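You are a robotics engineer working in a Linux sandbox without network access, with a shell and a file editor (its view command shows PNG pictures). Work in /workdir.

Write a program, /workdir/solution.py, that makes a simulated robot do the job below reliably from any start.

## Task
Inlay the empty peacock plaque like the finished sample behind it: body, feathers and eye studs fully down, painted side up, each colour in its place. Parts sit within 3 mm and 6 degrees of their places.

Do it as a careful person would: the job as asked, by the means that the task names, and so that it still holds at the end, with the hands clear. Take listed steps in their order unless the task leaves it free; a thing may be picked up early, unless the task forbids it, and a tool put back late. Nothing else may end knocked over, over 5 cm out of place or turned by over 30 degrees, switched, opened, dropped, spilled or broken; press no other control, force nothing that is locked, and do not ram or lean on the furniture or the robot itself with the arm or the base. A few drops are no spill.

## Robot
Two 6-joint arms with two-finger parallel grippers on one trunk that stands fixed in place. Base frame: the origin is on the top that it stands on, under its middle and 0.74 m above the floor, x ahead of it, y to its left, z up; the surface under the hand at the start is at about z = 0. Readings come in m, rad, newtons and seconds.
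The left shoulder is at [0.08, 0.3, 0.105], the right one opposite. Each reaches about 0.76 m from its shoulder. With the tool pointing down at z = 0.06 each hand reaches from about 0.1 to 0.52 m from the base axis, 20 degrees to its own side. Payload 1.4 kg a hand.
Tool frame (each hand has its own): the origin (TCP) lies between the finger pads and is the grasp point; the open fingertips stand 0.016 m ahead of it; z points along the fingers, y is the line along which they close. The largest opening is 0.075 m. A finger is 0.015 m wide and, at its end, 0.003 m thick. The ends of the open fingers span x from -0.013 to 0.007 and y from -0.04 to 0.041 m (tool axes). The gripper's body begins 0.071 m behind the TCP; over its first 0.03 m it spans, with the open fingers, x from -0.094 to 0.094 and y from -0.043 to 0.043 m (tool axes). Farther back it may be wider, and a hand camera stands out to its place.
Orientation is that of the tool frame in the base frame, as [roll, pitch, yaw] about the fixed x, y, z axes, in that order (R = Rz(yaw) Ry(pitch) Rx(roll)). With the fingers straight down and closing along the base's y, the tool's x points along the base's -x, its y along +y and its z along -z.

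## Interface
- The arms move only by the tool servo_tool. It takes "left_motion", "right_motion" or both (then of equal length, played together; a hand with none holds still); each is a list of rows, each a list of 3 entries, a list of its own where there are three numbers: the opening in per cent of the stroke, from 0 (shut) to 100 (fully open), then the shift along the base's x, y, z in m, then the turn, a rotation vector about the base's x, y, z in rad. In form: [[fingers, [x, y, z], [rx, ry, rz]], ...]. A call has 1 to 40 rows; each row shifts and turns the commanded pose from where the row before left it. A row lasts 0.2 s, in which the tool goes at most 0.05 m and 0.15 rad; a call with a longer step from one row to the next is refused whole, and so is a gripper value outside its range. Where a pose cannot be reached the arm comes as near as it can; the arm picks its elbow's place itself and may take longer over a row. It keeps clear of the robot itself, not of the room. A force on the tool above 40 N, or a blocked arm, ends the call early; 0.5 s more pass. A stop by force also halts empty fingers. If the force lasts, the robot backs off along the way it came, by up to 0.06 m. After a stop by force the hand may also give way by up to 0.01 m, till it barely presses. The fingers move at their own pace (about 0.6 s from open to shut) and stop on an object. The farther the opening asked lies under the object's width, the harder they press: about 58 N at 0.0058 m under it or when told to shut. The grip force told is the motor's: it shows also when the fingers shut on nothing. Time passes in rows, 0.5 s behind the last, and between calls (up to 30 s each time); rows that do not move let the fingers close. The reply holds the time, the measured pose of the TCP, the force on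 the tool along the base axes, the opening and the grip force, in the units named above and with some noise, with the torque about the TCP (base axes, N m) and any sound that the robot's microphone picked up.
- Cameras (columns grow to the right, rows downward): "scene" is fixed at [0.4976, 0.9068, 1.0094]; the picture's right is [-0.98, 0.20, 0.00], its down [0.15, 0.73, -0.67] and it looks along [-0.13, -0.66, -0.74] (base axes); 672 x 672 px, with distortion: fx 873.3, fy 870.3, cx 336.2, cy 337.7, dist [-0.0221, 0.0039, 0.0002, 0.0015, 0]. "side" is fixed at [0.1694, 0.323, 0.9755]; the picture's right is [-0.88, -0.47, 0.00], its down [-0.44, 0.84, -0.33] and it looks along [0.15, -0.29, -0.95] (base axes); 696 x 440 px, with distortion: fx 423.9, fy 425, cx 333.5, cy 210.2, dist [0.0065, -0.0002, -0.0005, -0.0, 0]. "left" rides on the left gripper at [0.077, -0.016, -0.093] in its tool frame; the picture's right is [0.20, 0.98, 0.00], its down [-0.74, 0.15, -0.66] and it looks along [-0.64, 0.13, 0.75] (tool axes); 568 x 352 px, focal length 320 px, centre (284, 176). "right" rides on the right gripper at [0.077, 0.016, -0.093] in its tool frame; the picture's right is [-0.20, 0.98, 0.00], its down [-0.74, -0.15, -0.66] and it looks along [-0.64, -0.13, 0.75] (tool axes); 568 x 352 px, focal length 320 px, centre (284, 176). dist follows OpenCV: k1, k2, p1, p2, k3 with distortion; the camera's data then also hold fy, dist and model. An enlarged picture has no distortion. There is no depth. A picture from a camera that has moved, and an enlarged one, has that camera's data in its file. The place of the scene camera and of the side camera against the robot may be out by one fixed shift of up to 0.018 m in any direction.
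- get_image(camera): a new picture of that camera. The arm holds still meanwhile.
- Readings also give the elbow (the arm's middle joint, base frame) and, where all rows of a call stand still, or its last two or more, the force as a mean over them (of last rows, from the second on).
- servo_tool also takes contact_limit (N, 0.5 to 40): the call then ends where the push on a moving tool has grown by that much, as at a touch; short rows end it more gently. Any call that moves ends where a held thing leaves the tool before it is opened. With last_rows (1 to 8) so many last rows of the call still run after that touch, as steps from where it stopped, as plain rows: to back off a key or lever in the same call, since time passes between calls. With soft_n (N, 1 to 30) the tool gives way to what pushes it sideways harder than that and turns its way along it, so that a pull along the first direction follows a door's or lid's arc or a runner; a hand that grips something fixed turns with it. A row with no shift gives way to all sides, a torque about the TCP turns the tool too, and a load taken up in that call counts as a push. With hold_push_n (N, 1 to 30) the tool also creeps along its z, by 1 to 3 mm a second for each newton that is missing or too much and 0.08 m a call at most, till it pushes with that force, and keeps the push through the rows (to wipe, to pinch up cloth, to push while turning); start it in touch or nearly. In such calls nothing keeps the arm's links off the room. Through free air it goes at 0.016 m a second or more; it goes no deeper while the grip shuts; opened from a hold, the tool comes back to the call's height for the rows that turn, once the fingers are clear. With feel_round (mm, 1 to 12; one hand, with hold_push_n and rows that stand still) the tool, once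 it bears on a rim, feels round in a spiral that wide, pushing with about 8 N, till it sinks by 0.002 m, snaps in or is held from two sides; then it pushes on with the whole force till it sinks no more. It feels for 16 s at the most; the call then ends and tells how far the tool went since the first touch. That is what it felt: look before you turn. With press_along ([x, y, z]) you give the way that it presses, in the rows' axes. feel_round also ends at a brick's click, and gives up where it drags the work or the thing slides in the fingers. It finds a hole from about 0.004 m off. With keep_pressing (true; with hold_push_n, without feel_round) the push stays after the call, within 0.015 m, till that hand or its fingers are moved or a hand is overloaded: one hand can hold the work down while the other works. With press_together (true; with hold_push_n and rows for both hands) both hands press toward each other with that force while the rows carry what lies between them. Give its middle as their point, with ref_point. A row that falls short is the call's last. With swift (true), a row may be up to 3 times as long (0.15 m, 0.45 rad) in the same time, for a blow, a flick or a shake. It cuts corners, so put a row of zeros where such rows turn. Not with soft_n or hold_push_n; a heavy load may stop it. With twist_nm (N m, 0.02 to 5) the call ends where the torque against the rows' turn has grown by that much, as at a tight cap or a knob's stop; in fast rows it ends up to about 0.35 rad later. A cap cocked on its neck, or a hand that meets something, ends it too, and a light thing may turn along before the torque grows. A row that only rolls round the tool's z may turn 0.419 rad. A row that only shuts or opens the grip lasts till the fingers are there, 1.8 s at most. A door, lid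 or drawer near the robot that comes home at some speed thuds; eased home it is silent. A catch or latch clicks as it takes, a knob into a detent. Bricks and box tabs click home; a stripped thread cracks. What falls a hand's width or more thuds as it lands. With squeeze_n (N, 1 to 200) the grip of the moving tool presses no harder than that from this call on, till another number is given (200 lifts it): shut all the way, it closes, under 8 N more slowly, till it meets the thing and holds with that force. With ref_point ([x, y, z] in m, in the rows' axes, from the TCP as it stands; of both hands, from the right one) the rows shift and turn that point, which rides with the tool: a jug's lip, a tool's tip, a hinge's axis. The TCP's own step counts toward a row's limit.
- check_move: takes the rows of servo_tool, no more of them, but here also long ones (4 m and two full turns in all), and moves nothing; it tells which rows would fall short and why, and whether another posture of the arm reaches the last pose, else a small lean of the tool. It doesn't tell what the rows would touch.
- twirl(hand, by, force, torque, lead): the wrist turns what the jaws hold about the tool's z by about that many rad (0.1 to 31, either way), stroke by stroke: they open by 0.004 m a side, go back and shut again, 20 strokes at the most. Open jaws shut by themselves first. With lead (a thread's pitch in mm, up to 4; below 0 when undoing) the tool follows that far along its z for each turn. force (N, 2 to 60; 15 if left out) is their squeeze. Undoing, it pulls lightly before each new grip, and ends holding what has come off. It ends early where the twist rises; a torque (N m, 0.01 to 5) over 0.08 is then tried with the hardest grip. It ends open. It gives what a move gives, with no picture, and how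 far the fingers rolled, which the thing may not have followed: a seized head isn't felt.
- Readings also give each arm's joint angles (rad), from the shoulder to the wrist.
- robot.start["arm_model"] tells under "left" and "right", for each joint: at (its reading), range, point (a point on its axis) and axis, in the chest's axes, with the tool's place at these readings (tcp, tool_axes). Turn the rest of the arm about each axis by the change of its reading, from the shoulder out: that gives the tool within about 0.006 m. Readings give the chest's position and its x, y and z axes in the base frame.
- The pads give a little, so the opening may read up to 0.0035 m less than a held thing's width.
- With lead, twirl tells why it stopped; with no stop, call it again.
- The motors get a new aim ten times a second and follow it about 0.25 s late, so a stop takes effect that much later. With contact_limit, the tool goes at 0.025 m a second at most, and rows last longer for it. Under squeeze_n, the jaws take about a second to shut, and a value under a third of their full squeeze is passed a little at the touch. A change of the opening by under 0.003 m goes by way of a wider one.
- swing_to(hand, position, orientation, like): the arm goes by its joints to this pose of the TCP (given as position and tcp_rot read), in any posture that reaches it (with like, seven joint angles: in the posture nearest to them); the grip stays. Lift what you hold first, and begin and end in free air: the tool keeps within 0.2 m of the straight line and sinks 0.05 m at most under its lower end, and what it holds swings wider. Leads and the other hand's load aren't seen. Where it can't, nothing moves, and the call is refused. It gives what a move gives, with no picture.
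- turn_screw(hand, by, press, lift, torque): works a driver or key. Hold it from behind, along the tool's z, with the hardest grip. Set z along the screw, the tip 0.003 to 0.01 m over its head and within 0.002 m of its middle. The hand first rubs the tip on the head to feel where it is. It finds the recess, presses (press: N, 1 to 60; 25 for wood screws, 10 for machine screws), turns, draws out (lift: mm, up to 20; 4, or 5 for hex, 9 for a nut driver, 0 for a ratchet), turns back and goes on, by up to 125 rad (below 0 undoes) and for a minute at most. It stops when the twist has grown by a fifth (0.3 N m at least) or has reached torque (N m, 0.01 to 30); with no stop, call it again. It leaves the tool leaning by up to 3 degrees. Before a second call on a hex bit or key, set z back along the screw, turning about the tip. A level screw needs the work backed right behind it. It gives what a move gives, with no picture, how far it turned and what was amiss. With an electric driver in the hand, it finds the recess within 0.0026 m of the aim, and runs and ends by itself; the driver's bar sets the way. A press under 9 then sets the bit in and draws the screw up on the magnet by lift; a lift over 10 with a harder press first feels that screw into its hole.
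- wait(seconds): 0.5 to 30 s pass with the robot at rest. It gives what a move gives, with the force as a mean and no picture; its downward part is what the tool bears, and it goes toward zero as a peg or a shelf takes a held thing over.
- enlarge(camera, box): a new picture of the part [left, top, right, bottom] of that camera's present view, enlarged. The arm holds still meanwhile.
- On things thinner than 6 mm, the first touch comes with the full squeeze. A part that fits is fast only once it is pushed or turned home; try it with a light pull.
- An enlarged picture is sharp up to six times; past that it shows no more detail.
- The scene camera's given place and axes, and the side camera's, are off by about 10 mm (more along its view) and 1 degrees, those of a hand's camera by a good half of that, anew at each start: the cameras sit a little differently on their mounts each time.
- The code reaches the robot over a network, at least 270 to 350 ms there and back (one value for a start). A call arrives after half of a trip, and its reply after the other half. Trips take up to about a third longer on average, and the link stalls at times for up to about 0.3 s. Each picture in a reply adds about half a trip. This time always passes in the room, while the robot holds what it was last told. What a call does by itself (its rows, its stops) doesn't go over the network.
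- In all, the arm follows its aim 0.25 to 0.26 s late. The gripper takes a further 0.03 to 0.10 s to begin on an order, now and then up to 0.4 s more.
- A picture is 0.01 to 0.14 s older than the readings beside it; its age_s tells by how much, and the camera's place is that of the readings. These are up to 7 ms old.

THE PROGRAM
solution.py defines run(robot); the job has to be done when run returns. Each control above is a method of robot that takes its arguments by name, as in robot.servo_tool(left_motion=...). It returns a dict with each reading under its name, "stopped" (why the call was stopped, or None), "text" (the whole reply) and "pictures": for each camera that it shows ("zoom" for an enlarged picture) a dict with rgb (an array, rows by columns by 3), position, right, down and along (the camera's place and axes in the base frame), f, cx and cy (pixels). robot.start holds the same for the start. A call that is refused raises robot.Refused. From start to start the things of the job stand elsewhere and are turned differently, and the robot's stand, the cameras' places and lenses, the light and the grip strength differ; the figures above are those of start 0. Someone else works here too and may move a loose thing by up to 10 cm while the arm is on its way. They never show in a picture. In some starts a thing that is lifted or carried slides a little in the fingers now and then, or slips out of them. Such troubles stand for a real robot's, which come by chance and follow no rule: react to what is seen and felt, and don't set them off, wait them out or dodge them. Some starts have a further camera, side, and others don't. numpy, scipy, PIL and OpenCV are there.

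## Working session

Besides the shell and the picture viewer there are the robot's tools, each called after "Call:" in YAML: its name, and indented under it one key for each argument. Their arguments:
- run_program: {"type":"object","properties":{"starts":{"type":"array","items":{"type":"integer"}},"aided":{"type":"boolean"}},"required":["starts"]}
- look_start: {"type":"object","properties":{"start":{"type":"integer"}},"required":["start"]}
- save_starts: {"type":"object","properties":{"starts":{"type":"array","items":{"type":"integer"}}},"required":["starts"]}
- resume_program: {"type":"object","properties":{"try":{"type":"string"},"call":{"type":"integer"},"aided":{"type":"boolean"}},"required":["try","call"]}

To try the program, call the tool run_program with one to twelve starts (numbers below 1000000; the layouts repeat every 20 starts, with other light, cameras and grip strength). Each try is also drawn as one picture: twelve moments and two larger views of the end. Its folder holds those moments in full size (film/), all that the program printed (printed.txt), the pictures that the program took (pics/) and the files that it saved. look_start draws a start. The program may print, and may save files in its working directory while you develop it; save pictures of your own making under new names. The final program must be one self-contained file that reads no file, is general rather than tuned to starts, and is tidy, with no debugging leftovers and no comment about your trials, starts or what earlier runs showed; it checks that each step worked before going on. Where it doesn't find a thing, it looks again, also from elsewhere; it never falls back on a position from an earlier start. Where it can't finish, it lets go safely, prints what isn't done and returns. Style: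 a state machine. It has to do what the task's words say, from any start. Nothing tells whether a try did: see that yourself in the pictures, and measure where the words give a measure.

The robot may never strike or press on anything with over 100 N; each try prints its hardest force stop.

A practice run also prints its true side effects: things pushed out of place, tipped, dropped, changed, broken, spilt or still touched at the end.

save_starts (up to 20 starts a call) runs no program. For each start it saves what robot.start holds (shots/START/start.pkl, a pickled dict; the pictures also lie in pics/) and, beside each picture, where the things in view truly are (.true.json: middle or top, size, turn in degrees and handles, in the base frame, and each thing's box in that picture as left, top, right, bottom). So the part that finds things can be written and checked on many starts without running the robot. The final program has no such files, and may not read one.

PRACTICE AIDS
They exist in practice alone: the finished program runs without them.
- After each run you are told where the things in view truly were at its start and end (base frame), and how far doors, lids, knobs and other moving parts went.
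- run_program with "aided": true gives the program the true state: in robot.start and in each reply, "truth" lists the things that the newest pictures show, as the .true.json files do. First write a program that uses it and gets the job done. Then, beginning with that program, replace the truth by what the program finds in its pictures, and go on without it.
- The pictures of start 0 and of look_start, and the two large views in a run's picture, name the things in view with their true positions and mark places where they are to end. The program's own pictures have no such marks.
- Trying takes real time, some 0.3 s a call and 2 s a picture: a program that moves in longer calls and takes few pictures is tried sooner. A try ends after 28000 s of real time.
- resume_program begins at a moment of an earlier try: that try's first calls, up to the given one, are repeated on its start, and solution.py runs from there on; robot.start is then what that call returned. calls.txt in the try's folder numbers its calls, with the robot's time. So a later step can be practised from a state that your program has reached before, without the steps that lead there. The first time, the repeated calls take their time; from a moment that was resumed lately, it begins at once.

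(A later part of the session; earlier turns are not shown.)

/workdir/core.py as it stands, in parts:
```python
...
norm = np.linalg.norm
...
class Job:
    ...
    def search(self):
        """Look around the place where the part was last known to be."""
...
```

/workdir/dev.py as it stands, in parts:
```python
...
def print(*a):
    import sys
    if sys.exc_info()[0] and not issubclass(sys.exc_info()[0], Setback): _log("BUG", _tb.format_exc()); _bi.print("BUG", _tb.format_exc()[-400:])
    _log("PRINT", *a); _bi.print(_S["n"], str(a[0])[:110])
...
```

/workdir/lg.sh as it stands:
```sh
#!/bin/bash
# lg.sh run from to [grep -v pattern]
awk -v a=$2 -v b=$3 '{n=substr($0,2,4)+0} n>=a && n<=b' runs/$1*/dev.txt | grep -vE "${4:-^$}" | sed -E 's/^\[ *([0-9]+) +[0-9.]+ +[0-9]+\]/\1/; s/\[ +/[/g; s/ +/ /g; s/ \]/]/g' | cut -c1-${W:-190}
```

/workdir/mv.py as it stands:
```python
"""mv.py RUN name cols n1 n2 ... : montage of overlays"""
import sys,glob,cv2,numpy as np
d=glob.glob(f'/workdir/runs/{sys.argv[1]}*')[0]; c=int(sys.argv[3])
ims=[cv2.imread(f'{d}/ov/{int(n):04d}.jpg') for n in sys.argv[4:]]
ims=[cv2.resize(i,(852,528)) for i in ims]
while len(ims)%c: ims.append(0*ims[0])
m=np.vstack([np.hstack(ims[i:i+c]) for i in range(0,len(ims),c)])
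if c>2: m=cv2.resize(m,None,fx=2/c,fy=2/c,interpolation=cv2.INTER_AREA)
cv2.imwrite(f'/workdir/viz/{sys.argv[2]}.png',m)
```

Call:
run_program:
  starts: [214,232,233,235,236,238,228,205]

```text
start 214: the program ran to its end; ended at 936 s after 393 calls; force stops 0; side effects: none; picture: runs/025_start214/film.png
truly, at the start (base frame, m): peacock body middle [0.421, -0.257, 0.01], turned -166.0 degrees; tail feather middle [0.57, 0.153, 0.01], turned -54.0 degrees; eye stud middle [0.494, -0.354, 0.016], turned -120.0 degrees; tail feather middle [0.35, -0.309, 0.01], turned -178.0 degrees; eye stud middle [0.209, -0.369, 0.016], turned -114.0 degrees; tail feather middle [0.245, 0.285, 0.01], turned 154.0 degrees; eye stud middle [0.488, -0.297, 0.016], turned -120.0 degrees; tail feather middle [0.135, -0.188, 0.01], turned -167.0 degrees; eye stud middle [0.473, -0.462, 0.016], turned -96.0 degrees; tail feather middle [0.465, 0.257, 0.01], turned -13.0 degrees; eye stud middle [0.348, -0.424, 0.016], turned 141.0 degrees; tail feather middle [0.334, 0.25, 0.01], turned 21.0 degrees; eye stud middle [0.278, -0.309, 0.016], turned -82.0 degrees; lotus petal middle [0.413, 0.433, 0.053], turned -90.0 degrees; lotus petal middle [0.293, 0.399, 0.053], turned -90.0 degrees; petal rack middle [0.347, 0.475, 0.014], turned -90.0 degrees
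truly, at the end (base frame, m): peacock body middle [0.31, -0.019, 0.03], turned -90.0 degrees; tail feather middle [0.334, 0.08, 0.03], turned -10.0 degrees; eye stud middle [0.392, -0.103, 0.036], turned -30.0 degrees; tail feather middle [0.334, -0.118, 0.03], turned -170.0 degrees; eye stud middle [0.393, 0.065, 0.036], turned -153.0 degrees; tail feather middle [0.413, 0.009, 0.03], turned -74.0 degrees; eye stud middle [0.337, -0.131, 0.036], turned -52.0 degrees; tail feather middle [0.413, -0.046, 0.03], turned -106.0 degrees; eye stud middle [0.426, -0.05, 0.036], turned 127.0 degrees; tail feather middle [0.384, -0.094, 0.03], turned -138.0 degrees; eye stud middle [0.336, 0.092, 0.036], turned -18.0 degrees; tail feather middle [0.385, 0.056, 0.03], turned -41.0 degrees; eye stud middle [0.425, 0.013, 0.036], turned -156.0 degrees; lotus petal middle [0.293, 0.399, 0.053], turned -90.0 degrees; lotus petal middle [0.293, 0.475, 0.053], turned -90.0 degrees; lotus petal middle [0.293, 0.551, 0.053], turned -90.0 degrees
calls 393 sim 935.8 real 1451

start 232: the program ran to its end; ended at 1016 s after 437 calls; force stops 0; side effects: none; picture: runs/025_start232/film.png
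truly, at the start (base frame, m): peacock body middle [0.46, -0.172, 0.01], turned -108.0 degrees; tail feather middle [0.524, 0.384, 0.01], turned -86.0 degrees; eye stud middle [0.601, -0.143, 0.016], turned -87.0 degrees; tail feather middle [0.357, -0.172, 0.01], turned 178.0 degrees; eye stud middle [0.286, -0.251, 0.016], turned -112.0 degrees; tail feather middle [0.186, 0.339, 0.01], turned 31.0 degrees; eye stud middle [0.361, -0.255, 0.016], turned -57.0 degrees; tail feather middle [0.267, -0.174, 0.01], turned -149.0 degrees; eye stud middle [0.52, -0.334, 0.016], turned -126.0 degrees; tail feather middle [0.434, 0.36, 0.01], turned -9.0 degrees; eye stud middle [0.274, -0.338, 0.016], turned -59.0 degrees; tail feather middle [0.33, 0.361, 0.01], turned -12.0 degrees; eye stud middle [0.435, -0.261, 0.016], turned -122.0 degrees; lotus petal middle [0.293, 0.499, 0.053], turned -90.0 degrees; empty peacock plaque middle [0.364, 0.08, 0.02], turned -90.0 degrees; plaque jig middle [0.364, 0.08, 0.009], turned -90.0 degrees
truly, at the end (base frame, m): peacock body middle [0.31, 0.079, 0.03], turned -90.0 degrees; tail feather middle [0.334, 0.178, 0.03], turned -9.0 degrees; eye stud middle [0.335, 0.19, 0.036], turned 5.0 degrees; tail feather middle [0.335, -0.02, 0.03], turned -170.0 degrees; eye stud middle [0.425, 0.047, 0.036], turned 37.0 degrees; tail feather middle [0.413, 0.107, 0.03], turned -74.0 degrees; eye stud middle [0.425, 0.111, 0.036], turned 124.0 degrees; tail feather middle [0.413, 0.051, 0.03], turned -106.0 degrees; eye stud middle [0.392, 0.164, 0.036], turned -107.0 degrees; tail feather middle [0.384, 0.005, 0.03], turned -138.0 degrees; eye stud middle [0.393, -0.004, 0.036], turned 99.0 degrees; tail feather middle [0.384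, 0.154, 0.03], turned -42.0 degrees; eye stud middle [0.337, -0.032, 0.036], turned -82.0 degrees; lotus petal middle [0.293, 0.499, 0.053], turned -90.0 degrees; lotus petal middle [0.293, 0.575, 0.053], turned -90.0 degrees; lotus petal middle [0.413, 0.533, 0.053], turned -90.0 degrees
calls 437 sim 1015.6 real 1540

start 233: the program ran to its end; ended at 1132 s after 476 calls; force stops 0; side effects: none; picture: runs/025_start233/film.png
truly, at the start (base frame, m): peacock body middle [0.591, -0.041, 0.01], turned -67.0 degrees; tail feather middle [0.561, 0.407, 0.01], turned -16.0 degrees; eye stud middle [0.564, -0.152, 0.016], turned 117.0 degrees; tail feather middle [0.383, -0.124, 0.01], turned 173.0 degrees; eye stud middle [0.337, -0.279, 0.016], turned 91.0 degrees; tail feather middle [0.265, 0.408, 0.01], turned 17.0 degrees; eye stud middle [0.455, -0.129, 0.016], turned -120.0 degrees; tail feather middle [0.198, -0.068, 0.01], turned -177.0 degrees; eye stud middle [0.502, -0.224, 0.016], turned -65.0 degrees; tail feather middle [0.431, 0.397, 0.01], turned -32.0 degrees; eye stud middle [0.204, -0.146, 0.016], turned -13.0 degrees; tail feather middle [0.346, 0.417, 0.01], turned 9.0 degrees; eye stud middle [0.295, -0.2, 0.016], turned -86.0 degrees; empty peacock plaque middle [0.364, 0.13, 0.02], turned -90.0 degrees; plaque jig middle [0.364, 0.13, 0.009], turned -90.0 degrees; finished sample middle [0.623, 0.179, 0.121], turned -98.0 degrees
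truly, at the end (base frame, m): peacock body middle [0.311, 0.13, 0.03], turned -90.0 degrees; tail feather middle [0.414, 0.102, 0.03], turned -106.0 degrees; eye stud middle [0.392, 0.046, 0.036], turned -86.0 degrees; tail feather middle [0.335, 0.031, 0.03], turned -169.0 degrees; eye stud middle [0.393, 0.213, 0.036], turned -148.0 degrees; tail feather middle [0.414, 0.157, 0.03], turned -74.0 degrees; eye stud middle [0.338, 0.019, 0.036], turned 7.0 degrees; tail feather middle [0.334, 0.229, 0.03], turned -10.0 degrees; eye stud middle [0.426, 0.099, 0.036], turned -143.0 degrees; tail feather middle [0.384, 0.055, 0.03], turned -139.0 degrees; tail feather middle [0.384, 0.204, 0.03], turned -42.0 degrees; eye stud middle [0.427, 0.161, 0.036], turned 106.0 degrees; lotus petal middle [0.293, 0.549, 0.053], turned -90.0 degrees; lotus petal middle [0.293, 0.625, 0.053], turned -90.0 degrees; lotus petal middle [0.413, 0.583, 0.053], turned -90.0 degrees; petal rack middle [0.347, 0.625, 0.014], turned -90.0 degrees
calls 476 sim 1131.6 real 1596

start 235: the program ran to its end; ended at 1001 s after 415 calls; force stops 0; side effects: none; picture: runs/025_start235/film.png
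truly, at the start (base frame, m): peacock body middle [0.395, -0.281, 0.01], turned -87.0 degrees; tail feather middle [0.544, 0.218, 0.01], turned 15.0 degrees; eye stud middle [0.49, -0.355, 0.016], turned 148.0 degrees; tail feather middle [0.294, -0.288, 0.01], turned -24.0 degrees; eye stud middle [0.275, -0.381, 0.016], turned 3.0 degrees; tail feather middle [0.129, 0.153, 0.01], turned -27.0 degrees; eye stud middle [0.315, -0.381, 0.016], turned -115.0 degrees; tail feather middle [0.13, -0.172, 0.01], turned -164.0 degrees; eye stud middle [0.44, -0.419, 0.016], turned -85.0 degrees; tail feather middle [0.373, 0.284, 0.01], turned -38.0 degrees; eye stud middle [0.201, -0.364, 0.016], turned -121.0 degrees; tail feather middle [0.225, 0.247, 0.01], turned -142.0 degrees; eye stud middle [0.323, -0.431, 0.016], turned -74.0 degrees; lotus petal middle [0.363, 0.433, 0.053], turned -90.0 degrees; lotus petal middle [0.243, 0.399, 0.053], turned -90.0 degrees; petal rack middle [0.297, 0.475, 0.014], turned -90.0 degrees
truly, at the end (base frame, m): peacock body middle [0.26, -0.021, 0.03], turned -90.0 degrees; tail feather middle [0.285, 0.078, 0.03], turned -10.0 degrees; eye stud middle [0.287, 0.091, 0.036], turned 16.0 degrees; tail feather middle [0.284, -0.12, 0.03], turned -171.0 degrees; eye stud middle [0.342, 0.063, 0.036], turned -40.0 degrees; tail feather middle [0.364, 0.007, 0.03], turned -75.0 degrees; eye stud middle [0.376, 0.01, 0.036], turned 48.0 degrees; tail feather middle [0.364, -0.049, 0.03], turned -106.0 degrees; tail feather middle [0.334, -0.095, 0.03], turned -138.0 degrees; eye stud middle [0.342, -0.105, 0.036], turned -50.0 degrees; tail feather middle [0.334, 0.054, 0.03], turned -42.0 degrees; eye stud middle [0.285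, -0.132, 0.036], turned -7.0 degrees; lotus petal middle [0.243, 0.399, 0.053], turned -90.0 degrees; lotus petal middle [0.243, 0.475, 0.053], turned -90.0 degrees; lotus petal middle [0.363, 0.433, 0.053], turned -90.0 degrees; lotus petal middle [0.243, 0.551, 0.053], turned -90.0 degrees
calls 415 sim 1000.8 real 1543

start 236: the program ran to its end; ended at 1042 s after 441 calls; force stops 0; side effects: none; picture: runs/025_start236/film.png
truly, at the start (base frame, m): peacock body middle [0.596, -0.144, 0.01], turned -120.0 degrees; tail feather middle [0.476, 0.326, 0.01], turned -14.0 degrees; eye stud middle [0.493, -0.264, 0.016], turned -158.0 degrees; tail feather middle [0.342, -0.24, 0.01], turned -167.0 degrees; eye stud middle [0.256, -0.232, 0.016], turned -37.0 degrees; tail feather middle [0.177, 0.26, 0.01], turned -154.0 degrees; eye stud middle [0.504, -0.2, 0.016], turned 126.0 degrees; tail feather middle [0.144, -0.151, 0.01], turned -176.0 degrees; eye stud middle [0.399, -0.308, 0.016], turned 84.0 degrees; tail feather middle [0.397, 0.298, 0.01], turned -2.0 degrees; eye stud middle [0.296, -0.358, 0.016], turned -104.0 degrees; tail feather middle [0.283, 0.315, 0.01], turned 3.0 degrees; eye stud middle [0.486, -0.311, 0.016], turned -92.0 degrees; lotus petal middle [0.293, 0.449, 0.053], turned -90.0 degrees; lotus petal middle [0.413, 0.483, 0.053], turned -90.0 degrees; petal rack middle [0.347, 0.525, 0.014], turned -90.0 degrees
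truly, at the end (base frame, m): peacock body middle [0.311, 0.03, 0.03], turned -90.0 degrees; tail feather middle [0.336, 0.129, 0.03], turned -10.0 degrees; eye stud middle [0.338, 0.142, 0.036], turned -106.0 degrees; tail feather middle [0.335, -0.069, 0.03], turned -171.0 degrees; eye stud middle [0.426, -0.001, 0.036], turned 96.0 degrees; tail feather middle [0.414, 0.058, 0.03], turned -73.0 degrees; eye stud middle [0.426, 0.062, 0.036], turned 160.0 degrees; tail feather middle [0.414, 0.003, 0.03], turned -106.0 degrees; eye stud middle [0.394, 0.113, 0.036], turned -152.0 degrees; tail feather middle [0.385, -0.044, 0.03], turned -138.0 degrees; eye stud middle [0.393, -0.053, 0.036], turned 47.0 degrees; tail feather middle [0.385, 0.105, 0.03], turned -42.0 degrees; eye stud middle [0.337, -0.081, 0.036], turned -131.0 degrees; lotus petal middle [0.293, 0.449, 0.053], turned -90.0 degrees; lotus petal middle [0.413, 0.483, 0.053], turned -90.0 degrees; lotus petal middle [0.293, 0.601, 0.053], turned -90.0 degrees
calls 441 sim 1041.6 real 1536

start 238: the program ran to its end; ended at 1053 s after 434 calls; force stops 0; side effects: none; picture: runs/025_start238/film.png
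truly, at the start (base frame, m): peacock body middle [0.522, -0.243, 0.01], turned -87.0 degrees; tail feather middle [0.489, 0.243, 0.01], turned -11.0 degrees; eye stud middle [0.525, -0.37, 0.016], turned -115.0 degrees; tail feather middle [0.408, -0.276, 0.01], turned -179.0 degrees; eye stud middle [0.263, -0.442, 0.016], turned -100.0 degrees; tail feather middle [0.142, 0.17, 0.01], turned 18.0 degrees; eye stud middle [0.461, -0.335, 0.016], turned -71.0 degrees; tail feather middle [0.313, -0.313, 0.01], turned -175.0 degrees; eye stud middle [0.472, -0.424, 0.016], turned -77.0 degrees; tail feather middle [0.415, 0.284, 0.01], turned -12.0 degrees; eye stud middle [0.344, -0.426, 0.016], turned -113.0 degrees; tail feather middle [0.275, 0.273, 0.01], turned 8.0 degrees; eye stud middle [0.402, -0.389, 0.016], turned 153.0 degrees; lotus petal middle [0.413, 0.433, 0.053], turned -90.0 degrees; lotus petal middle [0.293, 0.399, 0.053], turned -90.0 degrees; petal rack middle [0.347, 0.475, 0.014], turned -90.0 degrees
truly, at the end (base frame, m): peacock body middle [0.311, -0.019, 0.03], turned -91.0 degrees; tail feather middle [0.336, 0.08, 0.03], turned -10.0 degrees; eye stud middle [0.337, 0.093, 0.036], turned -63.0 degrees; tail feather middle [0.335, -0.118, 0.03], turned -171.0 degrees; eye stud middle [0.426, -0.05, 0.036], turned -145.0 degrees; tail feather middle [0.413, 0.008, 0.03], turned -74.0 degrees; eye stud middle [0.426, 0.012, 0.036], turned 157.0 degrees; tail feather middle [0.414, -0.047, 0.03], turned -107.0 degrees; eye stud middle [0.394, 0.065, 0.036], turned -43.0 degrees; tail feather middle [0.385, -0.094, 0.03], turned -138.0 degrees; eye stud middle [0.394, -0.104, 0.036], turned -41.0 degrees; tail feather middle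 [0.386, 0.056, 0.03], turned -41.0 degrees; eye stud middle [0.336, -0.13, 0.036], turned -168.0 degrees; lotus petal middle [0.293, 0.399, 0.053], turned -90.0 degrees; lotus petal middle [0.293, 0.475, 0.053], turned -90.0 degrees; lotus petal middle [0.293, 0.551, 0.053], turned -90.0 degrees
111 the teal part is not where it was
calls 434 sim 1053.1 real 1574

start 228: the program ran to its end; ended at 1141 s after 485 calls; force stops 0; side effects: none; picture: runs/025_start228/film.png
truly, at the start (base frame, m): peacock body middle [0.43, -0.176, 0.01], turned -130.0 degrees; tail feather middle [0.57, 0.344, 0.01], turned 20.0 degrees; eye stud middle [0.522, -0.138, 0.016], turned -22.0 degrees; tail feather middle [0.343, -0.194, 0.01], turned 179.0 degrees; eye stud middle [0.459, -0.26, 0.016], turned -99.0 degrees; tail feather middle [0.205, 0.317, 0.01], turned 22.0 degrees; eye stud middle [0.325, -0.272, 0.016], turned -118.0 degrees; tail feather middle [0.273, -0.187, 0.01], turned 173.0 degrees; eye stud middle [0.549, -0.296, 0.016], turned -125.0 degrees; tail feather middle [0.423, 0.381, 0.01], turned 29.0 degrees; eye stud middle [0.166, -0.196, 0.016], turned -110.0 degrees; tail feather middle [0.312, 0.327, 0.01], turned -8.0 degrees; eye stud middle [0.363, -0.339, 0.016], turned -110.0 degrees; lotus petal middle [0.293, 0.499, 0.053], turned -90.0 degrees; empty peacock plaque middle [0.364, 0.08, 0.02], turned -90.0 degrees; lotus petal middle [0.413, 0.533, 0.053], turned -90.0 degrees
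truly, at the end (base frame, m): peacock body middle [0.312, 0.08, 0.03], turned -89.0 degrees; tail feather middle [0.334, 0.18, 0.03], turned -10.0 degrees; eye stud middle [0.393, -0.003, 0.036], turned 9.0 degrees; tail feather middle [0.335, -0.018, 0.03], turned -170.0 degrees; eye stud middle [0.426, 0.049, 0.036], turned 127.0 degrees; tail feather middle [0.413, 0.108, 0.03], turned -74.0 degrees; eye stud middle [0.426, 0.112, 0.036], turned -54.0 degrees; tail feather middle [0.414, 0.053, 0.03], turned -106.0 degrees; eye stud middle [0.392, 0.165, 0.036], turned -106.0 degrees; tail feather middle [0.385, 0.006, 0.03], turned -137.0 degrees; eye stud middle [0.336, 0.192, 0.036], turned 120.0 degrees; tail feather middle [0.384, 0.155, 0.03], turned -42.0 degrees; eye stud middle [0.337, -0.03, 0.036], turned -69.0 degrees; lotus petal middle [0.293, 0.499, 0.053], turned -90.0 degrees; lotus petal middle [0.293, 0.575, 0.053], turned -90.0 degrees; lotus petal middle [0.413, 0.533, 0.053], turned -90.0 degrees
158 the green part is not down in the seat of feather 1
calls 485 sim 1141.0 real 1625

start 205: the program ran to its end; ended at 1100 s after 482 calls; force stops 0; side effects: none; picture: runs/025_start205/film.png
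truly, at the start (base frame, m): peacock body middle [0.419, -0.12, 0.01], turned -91.0 degrees; tail feather middle [0.555, 0.402, 0.01], turned -14.0 degrees; eye stud middle [0.527, -0.186, 0.016], turned -89.0 degrees; tail feather middle [0.326, -0.137, 0.01], turned -177.0 degrees; eye stud middle [0.299, -0.288, 0.016], turned -115.0 degrees; tail feather middle [0.165, 0.397, 0.01], turned -17.0 degrees; eye stud middle [0.488, -0.17, 0.016], turned -87.0 degrees; tail feather middle [0.159, -0.002, 0.01], turned -172.0 degrees; eye stud middle [0.587, -0.196, 0.016], turned 83.0 degrees; tail feather middle [0.478, 0.396, 0.01], turned 16.0 degrees; eye stud middle [0.365, -0.246, 0.016], turned -153.0 degrees; tail feather middle [0.291, 0.364, 0.01], turned 3.0 degrees; eye stud middle [0.458, -0.268, 0.016], turned -96.0 degrees; empty peacock plaque middle [0.364, 0.13, 0.02], turned -90.0 degrees; plaque jig middle [0.364, 0.13, 0.009], turned -90.0 degrees; finished sample middle [0.629, 0.152, 0.121], turned -83.0 degrees
truly, at the end (base frame, m): peacock body middle [0.31, 0.131, 0.03], turned -90.0 degrees; tail feather middle [0.334, 0.23, 0.03], turned -10.0 degrees; eye stud middle [0.392, 0.047, 0.036], turned -65.0 degrees; tail feather middle [0.335, 0.032, 0.03], turned -170.0 degrees; eye stud middle [0.392, 0.215, 0.036], turned 8.0 degrees; tail feather middle [0.413, 0.159, 0.03], turned -74.0 degrees; eye stud middle [0.336, 0.019, 0.036], turned 72.0 degrees; tail feather middle [0.414, 0.102, 0.03], turned -106.0 degrees; eye stud middle [0.426, 0.099, 0.036], turned 143.0 degrees; tail feather middle [0.383, 0.056, 0.03], turned -138.0 degrees; eye stud middle [0.336, 0.243, 0.036], turned -39.0 degrees; tail feather middle [0.384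, 0.205, 0.03], turned -42.0 degrees; eye stud middle [0.426, 0.162, 0.036], turned 25.0 degrees; lotus petal middle [0.293, 0.549, 0.053], turned -90.0 degrees; lotus petal middle [0.293, 0.625, 0.053], turned -90.0 degrees; lotus petal middle [0.413, 0.583, 0.053], turned -90.0 degrees
388 align: the right arm fell short of a pose
calls 482 sim 1099.7 real 1597
```

View /workdir/runs/025_start233/film.png

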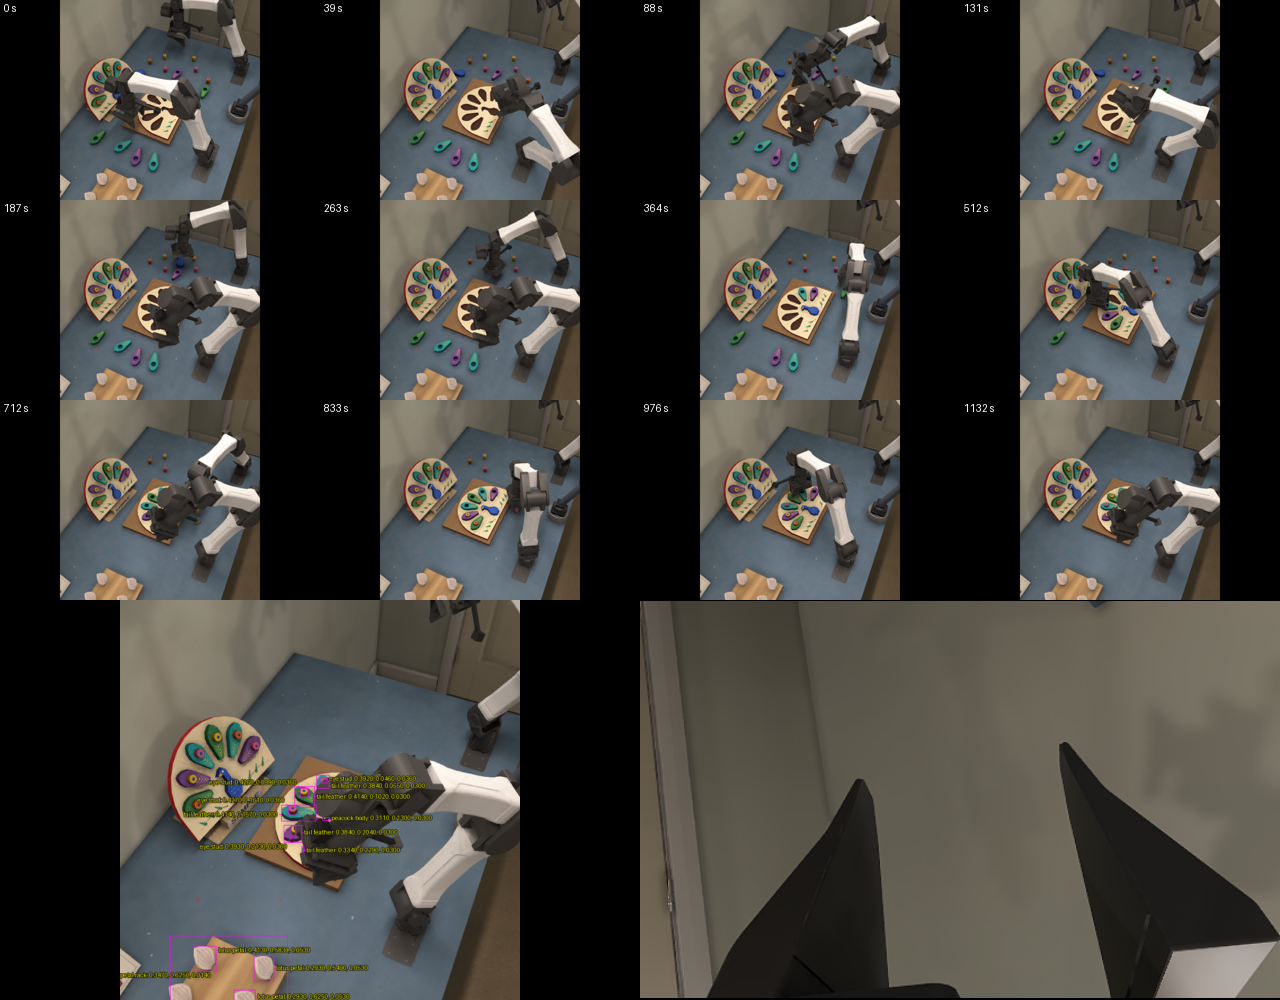

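```bash
cd /workdir; tail -22 runs/025_start233/dev.txt | cut -c1-170; ls runs/025_start233/ov | tail -8;  ls runs/025_start235/ov | tail -8
```

```text
[ 473 1114.5 1584]     seated feather [-0.4 -0.7  0.5 -2.  -1.1  0.6] True s0.97 n136
[ 473 1114.5 1585]     seated stud [ 0.1  0.2 -0.6 -0.8  0.9 -0. ] True s0.92 n44
[ 473 1114.5 1585]     seated stud [ 0.7 -0.4 -0.5  0.1  0.5 -0. ] True s0.90 n43
[ 473 1114.5 1585]     seated stud [ 0.3 -0.2 -0.8  0.6  1.5 -0. ] True s0.90 n44
[ 473 1114.5 1585]     seated stud [ 0.6  0.9 -0.1 -0.1  0.9 -0. ] True s0.88 n42
[ 473 1114.5 1585]     seated stud [-0.3  0.8 -4.  -0.1 -0.1 -0.1] True s0.95 n39
[ 473 1114.5 1585]     seated stud [-1.1  0.7 -2.9 -2.  -1.  -0. ] True s0.85 n44
[ 474 1125.2 1591]   servo r 30 g100 [-2.4 18.1 61.3] [  70.6  140.7 -116.3] -> [299.6  78.5 166.7] F [-0.1 -0.7  0.2] gap 74.9    
[ 475 1125.2 1592]   look r x1.0 q [ 39.  35. -24. -19.  45. -58.]
[ 475 1125.2 1592]     fit resight_plaque cream [324.8 117.6  25.1   0.2   0.3  -1.8] moved [-1.8 -1.7 -2.9  0.2  0.3  0.4] s1.00 n437
[ 475 1125.2 1592]     seated body [-0.7 -0.8  0.8 -2.2  0.1  0.1] True s0.91 n139
[ 475 1125.2 1592]     seated feather [-4.4 -0.2  3.  -6.  -6.1 -0.1] False s0.79 n100
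[ 475 1125.2 1593]     seated feather [-0.6 -0.5  0.1 -0.1 -0.1  0.2] True s0.95 n101
[ 475 1125.2 1593]     seated feather [ 0.5 -0.5  0.3 -1.6  0.4  1.3] True s0.87 n122
[ 475 1125.2 1593]     seated feather [-0.5 -0.3 -1.1 -0.1  1.  -0.7] True s0.99 n142
[ 475 1125.2 1593]     seated stud [ 0.6  0.2 -2.  -1.1  1.8 -0. ] True s0.87 n41
[ 475 1125.2 1593]     seated stud None
[ 475 1125.2 1593]     seated stud [ 0.9  0.1 -0.9 -2.8  1.2  0. ] True s0.93 n41
[ 475 1125.2 1594]     seated stud [-0.   0.1 -4.8 -1.4  0.5  0. ] True s0.97 n38
[ 475 1125.2 1594] STATE FINISH 
[ 476 1131.6 1596]   servo r 15 g100 [ -44.2 -494.4  149.5] [-50.6 -57.2 -46.9] -> [ 255.2 -415.5  316. ] F [0.6 1.5 0.6] gap 74.9    
[ 476 1131.6 1596] END
0463.pkl
0471.jpg
0471.pkl
0473.jpg
0473.pkl
0475.jpg
0475.pkl
map.png
0407.pkl
0410.jpg
0410.pkl
0412.jpg
0412.pkl
0414.jpg
0414.pkl
map.png
```

```bash
cd /workdir && python3 -c "
import cv2,numpy as np
f=['runs/025_start233/ov/0471.jpg','runs/025_start233/ov/0473.jpg','runs/025_start235/ov/0410.jpg','runs/025_start235/ov/0412.jpg']
i=[cv2.resize(cv2.imread(x),(710,440)) for x in f]
cv2.imwrite('viz/e1_e.png',np.vstack([np.hstack(i[:2]),np.hstack(i[2:])]))"; W=200 ./lg.sh 025_start228 146 185 "det "; W=300 ./lg.sh 025_start205 380 400 "det "
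```

```text
146 servo l 8 g0 [1.1 -0.7 1.] [-0. -0.1 -0.2] -> [337. 180.4 66.7] F [-0.3 0.4 0.5] gap 40.2 rel [-0. -0.8 14.5 -0.2 -0. -0.1] tips 11.3 
147 servo l 8 g0 [-0.5 0.1 -0.3] [-0. 0.1 0.1] -> [337.6 180.4 66.1] F [-1.7 -0.1 -0.6] gap 40.2 rel [-0. -1.4 13.9 -0.2 0.1 -0.1] tips 11.3 
148 servo l 8 g0 [-0.8 0.1 0.1] [0.1 0.1 0.] -> [335.5 180.3 66.4] F [-0.7 -0.2 -0.6] gap 40.2 rel [-0.4 0.8 14.2 0.1 -0.1 0.1] tips 11.3 
149 look l x1.0 q [-10. 3. 27. -34. -10. 91.]
149 fit sight_held green [324.2 200.2 32.1 4.2 0.6 80.3] moved [1.8 1.2 -2. 2.7 -2.1 -1.2] s0.86 n138
149 fit sight_seat cream [307.2 86. 28.2 -0. 0.5 1.4] moved [-3.5 -0.1 0.2 -0. 0.5 -0.1] s1.00 n131
150 servo l 11 g0 [-0.1 -0.8 2.8] [-2.6 -2.4 0.8] -> [336.1 179.9 69.1] F [-0.2 -1.3 0.4] gap 40.2 rel [0.4 -0.4 13.9 0.1 0. -0.2] tips 12.5 
151 servo l 8 g0 [-0.5 -0.3 0.1] [-0. -0. 0.2] -> [335.8 179.3 69.5] F [-1.3 -0.2 -0.6] gap 40.2 rel [-0.2 -0.3 14.2 -0.1 -0. 0.2] tips 12.5 
151 STATE INSERT 
152 servo l 5 g0 [-0.3 0.2 -6.3] [0. 0.1 -0.2] -> [336.9 179.7 65.6] F [-0.6 -0.5 1.] gap 40.2 rel [0.4 -1.5 10.3 -0.3 -0. 0.1] tips 12.5 
153 servo l 8 g0 [-1.4 -0.2 -8.4] [0. 0.3 -0.1] -> [335.1 179.6 59.4] F [-0.3 -0.3 2.4] gap 40.2 rel [-0.1 0.4 4.2 -0.2 0.2 -0.2] tips 12.5 
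154 servo l 16 g0 [-2.3 2.2 -4.6] [0.5 0.5 -0.1] -> [335.1 178.3 58.7] F [-2.7 0.9 3.1] gap 40.2 rel [-1.8 -0.3 3.3 -0.7 0.8 -0.4] tips 12.5 
154 STATE RELEASE 
155 servo l 3 g0 [2.6 -2.9 7.5] [-1.2 -1.2 -0.3] -> [335.2 177.9 59.4] F [-0.5 0.7 0.7] gap 40.2 
156 servo l 3 g64 [0. 0. 0.] [0. 0. 0.] -> [335.3 178. 59.4] F [0.5 0.1 -0.1] gap 48.0 {'squeeze_n': 30.0} 
157 servo l 6 g64 [-0.5 0.1 55.1] [0. -0. -0.] -> [333.7 178.4 110.] F [0. 0.1 -0.4] gap 48.0 
157 STATE CHECK 
158 look l x1.0 q [-8. -2. 23. -29. -13. 90.]
158 fit sight_seat cream [308.5 85.4 28.4 0. 0.6 1.4] moved [-2.2 -0.7 0.4 0. 0.6 -0.1] s0.90 n150
158 seated feather [-3.3 -1.9 3.8 -11.4 5.4 1.2] False s0.93 n192
158 PRINT the green part is not down in the seat of feather 1
158 STATE CHOOSE missing {} known 14
158 STATE APPROACH None green at [326.8 193.8 24. -12.9 -3.1 82.2] stage left tilt 10 cost 6.7 goal [392.5 350. 0. 0. 0. 180.]
159 servo l 25 g75 [-14.1 -6.7 -3.3] [37.8 -29.1 -176.] -> [318.8 172.4 108.7] F [0.4 0.4 -0.5] gap 56.2 
160 look l x1.0 q [-38. -2. 22. -30. 7. -62.]
160 fit sight_loose green [330.5 192.8 23.6 -16.6 -5.2 81.5] moved [-0.4 -3.7 -1.2 -3.8 0.9 -0.6] s0.89 n182
160 STATE GRIP 
161 servo l 9 g75 [14.1 1.6 -35.6] [-1.3 -4.6 -0.4] -> [334.7 174.3 76.] F [0.1 0.7 0.5] gap 56.2 
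162 servo l 8 g75 [-1.5 -0.3 -2.3] [0. 0.5 0.3] -> [333.2 173.3 71.5] F [0.2 0. -0.4] gap 56.2 
163 servo l 5 g75 [-0.2 0.6 -18.4] [0. -0. -0.] -> [333.6 173.3 56.] F [0.4 0. 1.5] gap 56.2 
164 servo l 7 g75 [0. 0. 0.] [-0. -0. -0.] -> [333.1 173.1 55.5] F [1. -0.7 0.6] gap 56.2 
165 look l x1.0 q [-37. -1. 34. -48. 8. -64.]
165 fit sight_loose green [330.1 193. 23.4 -15.3 -5.2 81.7] moved [0.2 0.4 -0.1 0.9 -0.8 0.1] s0.79 n157
166 servo l 8 g75 [-0.1 0.5 -2.9] [0.9 0.7 0.4] -> [333.5 173.1 54.7] F [-0.9 1.1 2.2] gap 56.2 
167 servo l 8 g75 [-0.3 0.4 -1.5] [0.1 0.3 -0.1] -> [334.2 174.1 54.5] F [-1.6 0.9 2.6] gap 56.2 
168 servo l 8 g75 [-0.8 -0.3 -1.3] [0. 0.3 -0.] -> [334.2 174.1 54.4] F [-1.5 0.9 3.6] gap 56.2 
169 servo l 3 g0 [0. 0. 0.] [0. 0. 0.] -> [332.6 174.7 52.7] F [0.3 -0.9 3.7] gap 40.2 {'squeeze_n': 30.0} 
170 servo l 4 g0 [-0.2 0.1 20.1] [-0. 0. -0.] -> [331.1 175.5 65.5] F [0.1 -0.4 -2.2] gap 40.2 
170 STATE CARRY 
171 servo l 2 g0 [-0.1 0.1 14.9] [-0. 0. -0.] -> [331.7 175.1 80.1] F [-1. -0.9 -0.1] gap 40.2 
172 servo l 19 g0 [79.6 164.4 -9.8] [-6.6 14.5 97.3] -> [411.7 338.4 74.4] F [4. -0.1 1.] gap 40.2 
173 servo l 12 g0 [-0.1 1.1 -41.1] [-0.2 0.6 0.3] -> [411.2 339.8 31.5] F [-0.5 0.9 -0.1] gap 40.2 
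173 STATE SET_DOWN 
174 look l x1.0 q [6. 37. -11. -19. -0. -8.]
174 fit sight_held green [390.6 349.4 8.5 -1.4 -4. -179.3] moved [2.2 0.4 1. 2.3 -0.6 0.4] s0.86 n159
175 servo l 9 g0 [2.4 -1.3 -2.1] [2.6 -1.1 -0.6] -> [412. 338.4 28.8] F [-2.4 0. -1.1] gap 40.2 
176 servo l 6 g0 [1.8 -0.3 -12.4] [-0.2 0.4 -0.1] -> [416.1 338.5 24.] F [0.6 0.3 3.] gap 40.2 
177 servo l 3 g0 [2.3 0.3 6.6] [0.2 -1.1 0.1] -> [416.2 338.2 24.4] F [-2.9 1.1 -1.5] gap 40.2 
178 servo l 3 g64 [0. 0. 0.] [0. 0. 0.] -> [416.1 338.1 24.7] F [-1.7 -0.1 -0.1] gap 48.4 {'squeeze_n': 30.0} 
179 servo l 6 g64 [-0.5 -0. 55.1] [-0. -0. -0.] -> [416.9 338.2 74.6] F [-0.8 -0.2 -2.] gap 48.4 
179 STATE CHOOSE missing {} known 14
179 STATE APPROACH feather 1 green at [392.5 350. 0. 0. 0. 180.] seat left tilt 0 cost 0.1 goal [327.4 198.1 20. 0. 0. 81.5]
180 servo l 3 g75 [-4.6 1.5 6.7] [-2.7 -9.1 -0.3] -> [412.9 338.2 84.4] F [8.7 -0.5 1.5] gap 56.2 
181 look l x1.0 q [6. 25. -7. -22. -1. -9.]
181 fit sight_loose green [397.4 351. -1. 0.2 -0.2 -179.8] moved [-0.1 0. -0.1 0.1 0.1 0.] s0.87 n191
181 STATE GRIP 
182 servo l 9 g75 [4.5 2.6 -39.1] [-0.4 -0.1 0.2] -> [416.3 341.5 46.4] F [-1. 0.3 -0.3] gap 56.2 
183 servo l 5 g75 [1.3 -0.7 -21.2] [0.2 0.3 0.2] -> [418.2 340.4 26.8] F [-7.1 -0.6 -0.6] gap 56.2 
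184 servo l 7 g75 [0. 0. 0.] [-0. -0. -0.] -> [418.1 341.4 24.7] F [-0.3 0.5 -0.6] gap 56.2 
185 look l x1.0 q [6. 28. 2. -34. -2. -9.]
185 fit sight_loose green [396.8 349.8 -0.1 -0.3 0.1 -179.9] moved [0.5 1.2 1. -0.2 -0.3 -0.1] s0.85 n181
380 servo r 3 g0 [0. 0. 0.] [0. 0. 0.] -> [587.4 -192.2 41.8] F [3.3 -0.2 1.7] gap 18.7 {'squeeze_n': 30.0} 
381 servo r 4 g0 [-0.4 -0. 20.] [-0. 0. -0.] -> [586.7 -192.3 61.] F [-3.9 -0.4 -1.4] gap 18.7 
381 STATE CARRY 
382 servo r 4 g0 [-1. -0. 50.] [0.2 -1. 0.] -> [589.1 -192.5 104.5] F [-9.3 0.3 -4.] gap 18.7 
383 servo r 40 g0 [-135.8 229.4 -6.] [-58.8 -37.5 213.] -> [449.5 36.5 104.] F [-6.5 -9.2 -3.7] gap 18.7 
384 servo r 9 g0 [-33.9 74.3 15.2] [-15.9 -5.1 41.7] -> [416.7 110.7 115.5] F [2.1 3.7 1.2] gap 18.7 
385 servo r 9 g0 [2.9 0.7 -19.5] [-2.6 1.9 0.3] -> [418.6 111.2 99.6] F [-1.5 -2.8 -1.8] gap 18.7 
385 STATE ALIGN 
386 look r x1.8 q [59. 59. -61. -7. -19. 107.]
386 fit sight_held yellow [418.3 92.6 54.1 0.3 -0.2 -91.4] moved [0.1 0.8 1.8 0.3 0.1 -0.] s0.98 n42
386 fit sight_seat green [420. 94.9 21.7 -1. -0.3 -16.1] moved [0.5 2.2 1.7 -1. -0.4 0.8] s0.91 n111
387 servo r 9 g0 [1.1 2.9 -7.] [-1.2 0.1 0.1] -> [426.9 128.7 97.9] F [-2.3 -4. -0.2] gap 18.7 rel [-16.8 9. 30.4 2.5 3.9 0.1] tips 19.7 
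388 servo r 11 g0 [-5.8 -11.7 -4.3] [-3.2 2. -0.1] -> [418.9 112.9 86.6] F [2.3 1.5 -0.4] gap 18.7 rel [2. -1. 19.9 -0.2 -0.2 0.2] tips 19.7 {'right hand out of reach, approached as far as the arm can': 'row 5 (row 5: joint 4 at its end (1 is at the shoulder); short by 0.007 m and 0.035 rad)'}
388 PRINT align: the right arm fell short of a pose
388 STATE RECOVER 
389 servo r 6 g0 [0. 0. 0.] [0. 0. 0.] -> [418.9 112.9 86.6] F [0.8 1.2 0.4] gap 18.7 
390 servo r 3 g0 [-0.2 -0.2 20.7] [2.3 -2. -0.] -> [413.1 102.9 102.5] F [0.4 0.8 -0.8] gap 18.7 
391 servo r 2 g0 [4.5 7.8 3.9] [2.4 -1.6 -0.] -> [416.4 108.7 107.2] F [2.4 1.8 -0.1] gap 18.7 
391 STATE CARRY 
392 servo r 2 g0 [-0. -0. 4.7] [0.8 -0.7 -0.] -> [417.9 109.6 112.2] F [2.2 3. 0.7] gap 18.7 
393 servo r 38 g0 [-49.9 -182.6 -9.] [32.6 43.5 -202.1] -> [368.6 -73.1 105.7] F [1.5 1. 0.] gap 18.7 
394 servo r 13 g0 [0.3 0.4 -59.6] [0.9 -0.9 -0.3] -> [367.4 -72.2 50.5] F [-0.4 -0.3 0.] gap 18.7 
394 STATE SET_DOWN 
395 servo r 8 g0 [1.5 -0.4 -7.4] [-0.4 0. 0.2] -> [368.9 -73.1 40.9] F [-0.8 -0.3 -0.1] gap 18.7 
396 servo r 5 g0 [-0.7 -1.9 -10.8] [-0.9 0.3 0.3] -> [369.8 -72.5 36.3] F [1.5 0.3 2.4] gap 18.7 
397 servo r 2 g0 [1.5 2.1 5.2] [0.7 -0.4 -0.1] -> [369.7 -72.3 36.5] F [-6.7 -2. -0.5] gap 18.7 
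398 servo r 3 g36 [0. 0. 0.] [0. 0. 0.] -> [370.4 -72.2 37.4] F [-2.2 -0.4 0.1] gap 26.6 {'squeeze_n': 30.0} 
399 servo r 6 g36 [-0.8 -0.4 55.1] [-0. -0. 0.] -> [368.8 -72.3 87.2] F [-5. -3.2 -1.8] gap 26.6 
399 STATE CHOOSE missing {} known 13
399 STATE APPROACH stud 4 yellow at [360. -85. 0. 0. 0. 60.] seat left tilt 10 cost 2.2 goal [418.9 92.9 20. 0. 0. 58.1]
400 servo r 12 g36 [-114.5 -356.5 232.5] [-40.3 -50.8 -4.1] -> [255.3 -426.2 323.5] F [-0.6 -0.6 3.9] gap 26.6 
```

View /workdir/viz/e1_e.png

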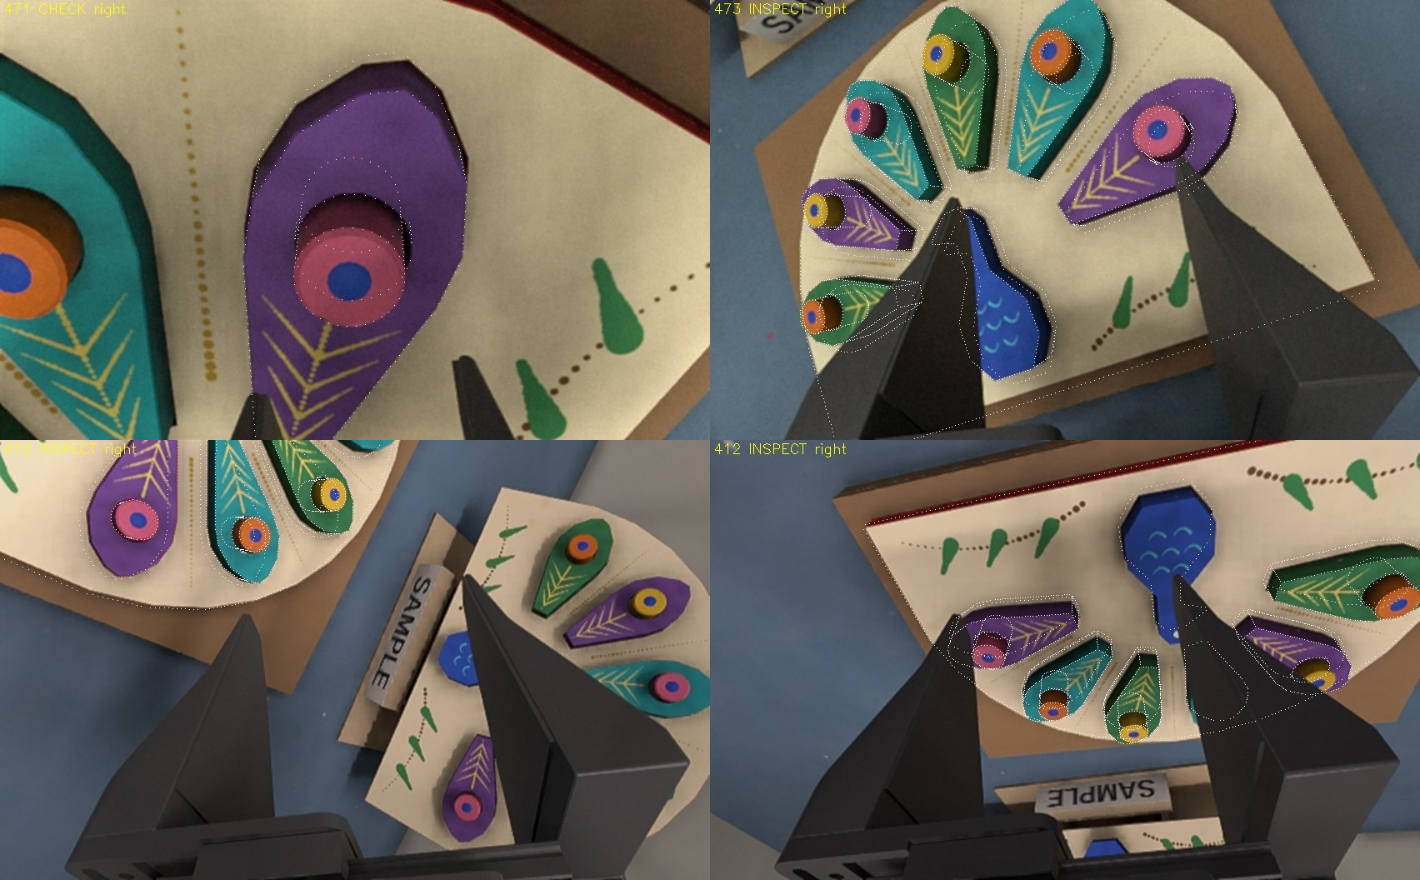

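```bash
cd /workdir && cat > slides.py <<'E'
import glob,re,sys,numpy as np
for d in sorted(glob.glob(sys.argv[1])):
    out=[]
    for l in open(d+'/dev.txt'):
        m=re.search(r'^\[ *(\d+).*fit sight_held (\w+) \[.*?\] moved \[(.*?)\] s([\d.]+) n(\d+)',l)
        if m:
            v=np.array(m[3].split(),float)
            if np.linalg.norm(v[:3])>5 or np.linalg.norm(v[3:])>6: out.append(f"{m[1]} {m[2]} {v.round().astype(int).tolist()} s{m[4]}")
    print(d[5:],len(out),out[:5])
E
python3 slides.py 'runs/02[045]*'; grep -h "left the\|leaves\|slip\|thud" runs/*/dev.txt | cut -c1-200 | head; W=200 ./lg.sh 025_start228 138 146 "det "; python3 mv.py 025_start228 e1_f 2 143 149 158 160
```

```text
020_start150 0 []
020_start151 0 []
020_start157 0 []
020_start162 0 []
024_start140 0 []
024_start144 0 []
024_start147 0 []
024_start182 0 []
025_start205 0 []
025_start214 0 []
025_start228 7 ['259 teal [-6, 1, -3, 1, 12, -2] s0.69', '259 teal [5, 0, 2, -1, -14, 0] s0.82', '259 teal [11, 0, 4, -1, -28, 0] s0.88', '259 teal [-6, 1, -7, 0, 17, 0] s0.44', '259 teal [-4, 1, 3, 1, 12, -2] s0.72']
025_start232 0 []
025_start233 0 []
025_start235 0 []
025_start236 0 []
025_start238 0 []
138 servo l 12 g0 [0.7 0.2 -48.2] [0.5 0.6 0.1] -> [337.7 182.7 70.1] F [-0.7 0.6 -0.1] gap 40.2 
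138 STATE ALIGN 
139 look l x1.0 q [-8. 4. 25. -33. -11. 87.]
139 fit sight_held green [327.4 199.6 38.5 -0.1 0. 78.6] moved [1.5 0.5 1.7 -0.5 0.5 -2.8] s0.79 n122
139 fit sight_seat cream [307. 86. 28.2 0. 0.5 1.4] moved [-3.7 -0.1 0.2 0. 0.5 -0.1] s1.00 n114
140 servo l 10 g0 [-1.9 -1.9 -4.1] [-0. 0.5 2.7] -> [334.9 180.7 64.] F [-0.5 0.5 -1.] gap 40.2 rel [-0.3 1.1 12. 0.2 0.1 0.1] tips 11.3 
141 servo l 8 g0 [0.7 0.1 1.6] [0. -0.2 -0.1] -> [335.4 181.1 66.2] F [-1.2 0.2 -0.7] gap 40.2 rel [0.2 0.5 14.1 -0.1 0.1 -0.] tips 11.3 
142 look l x1.0 q [-9. 4. 27. -34. -11. 90.]
142 fit sight_held green [323.8 199.7 32.5 4. 0.7 80.1] moved [1.6 1.3 -2. 2.9 -1.9 -1.1] s0.87 n139
142 fit sight_seat cream [307.2 86.3 28.4 -0. 0.5 1.4] moved [-3.4 0.2 0.4 0. 0.5 -0.1] s1.00 n133
143 servo l 11 g0 [0.1 -0.2 3.1] [-2.4 -2.4 1.1] -> [335.8 180.3 69.8] F [-1.9 0.5 -0.4] gap 40.2 rel [-0.6 -0.2 14.5 0.2 0.1 -0.1] tips 12.5 
144 look l x1.0 q [-8. 1. 30. -37. -13. 90.]
144 fit sight_held green [326.2 195.8 37. -3.8 1.3 82.2] moved [-1.4 -1. 2. -2.5 3.1 1.] s0.84 n129
144 fit sight_seat cream [307.9 86.7 28.2 -0. 0.4 1.5] moved [-2.8 0.6 0.2 -0. 0.4 0.] s1.00 n123
145 servo l 11 g0 [0.4 0.3 -3.6] [3.5 1.7 -0.7] -> [334.8 181.5 65.] F [-0.3 -0.1 -1.5] gap 40.2 rel [0.6 1.8 12.8 0.1 0. 0.3] tips 11.3 
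146 servo l 8 g0 [1.1 -0.7 1.] [-0. -0.1 -0.2] -> [337. 180.4 66.7] F [-0.3 0.4 0.5] gap 40.2 rel [-0. -0.8 14.5 -0.2 -0. -0.1] tips 11.3 [ WARN:0@0.013] global loadsave.cpp:275 findDecoder imread_('/workdir/runs/025_start228/ov/0143.jpg'): can't open/read file: check file path/integrity
Traceback (most recent call last):
  File "/workdir/mv.py", line 5, in <module>
    ims=[cv2.resize(i,(852,528)) for i in ims]
         ~~~~~~~~~~^^^^^^^^^^^^^
cv2.error: OpenCV(4.12.0) /io/opencv/modules/imgproc/src/resize.cpp:4208: error: (-215:Assertion failed) !ssize.empty() in function 'resize'
```

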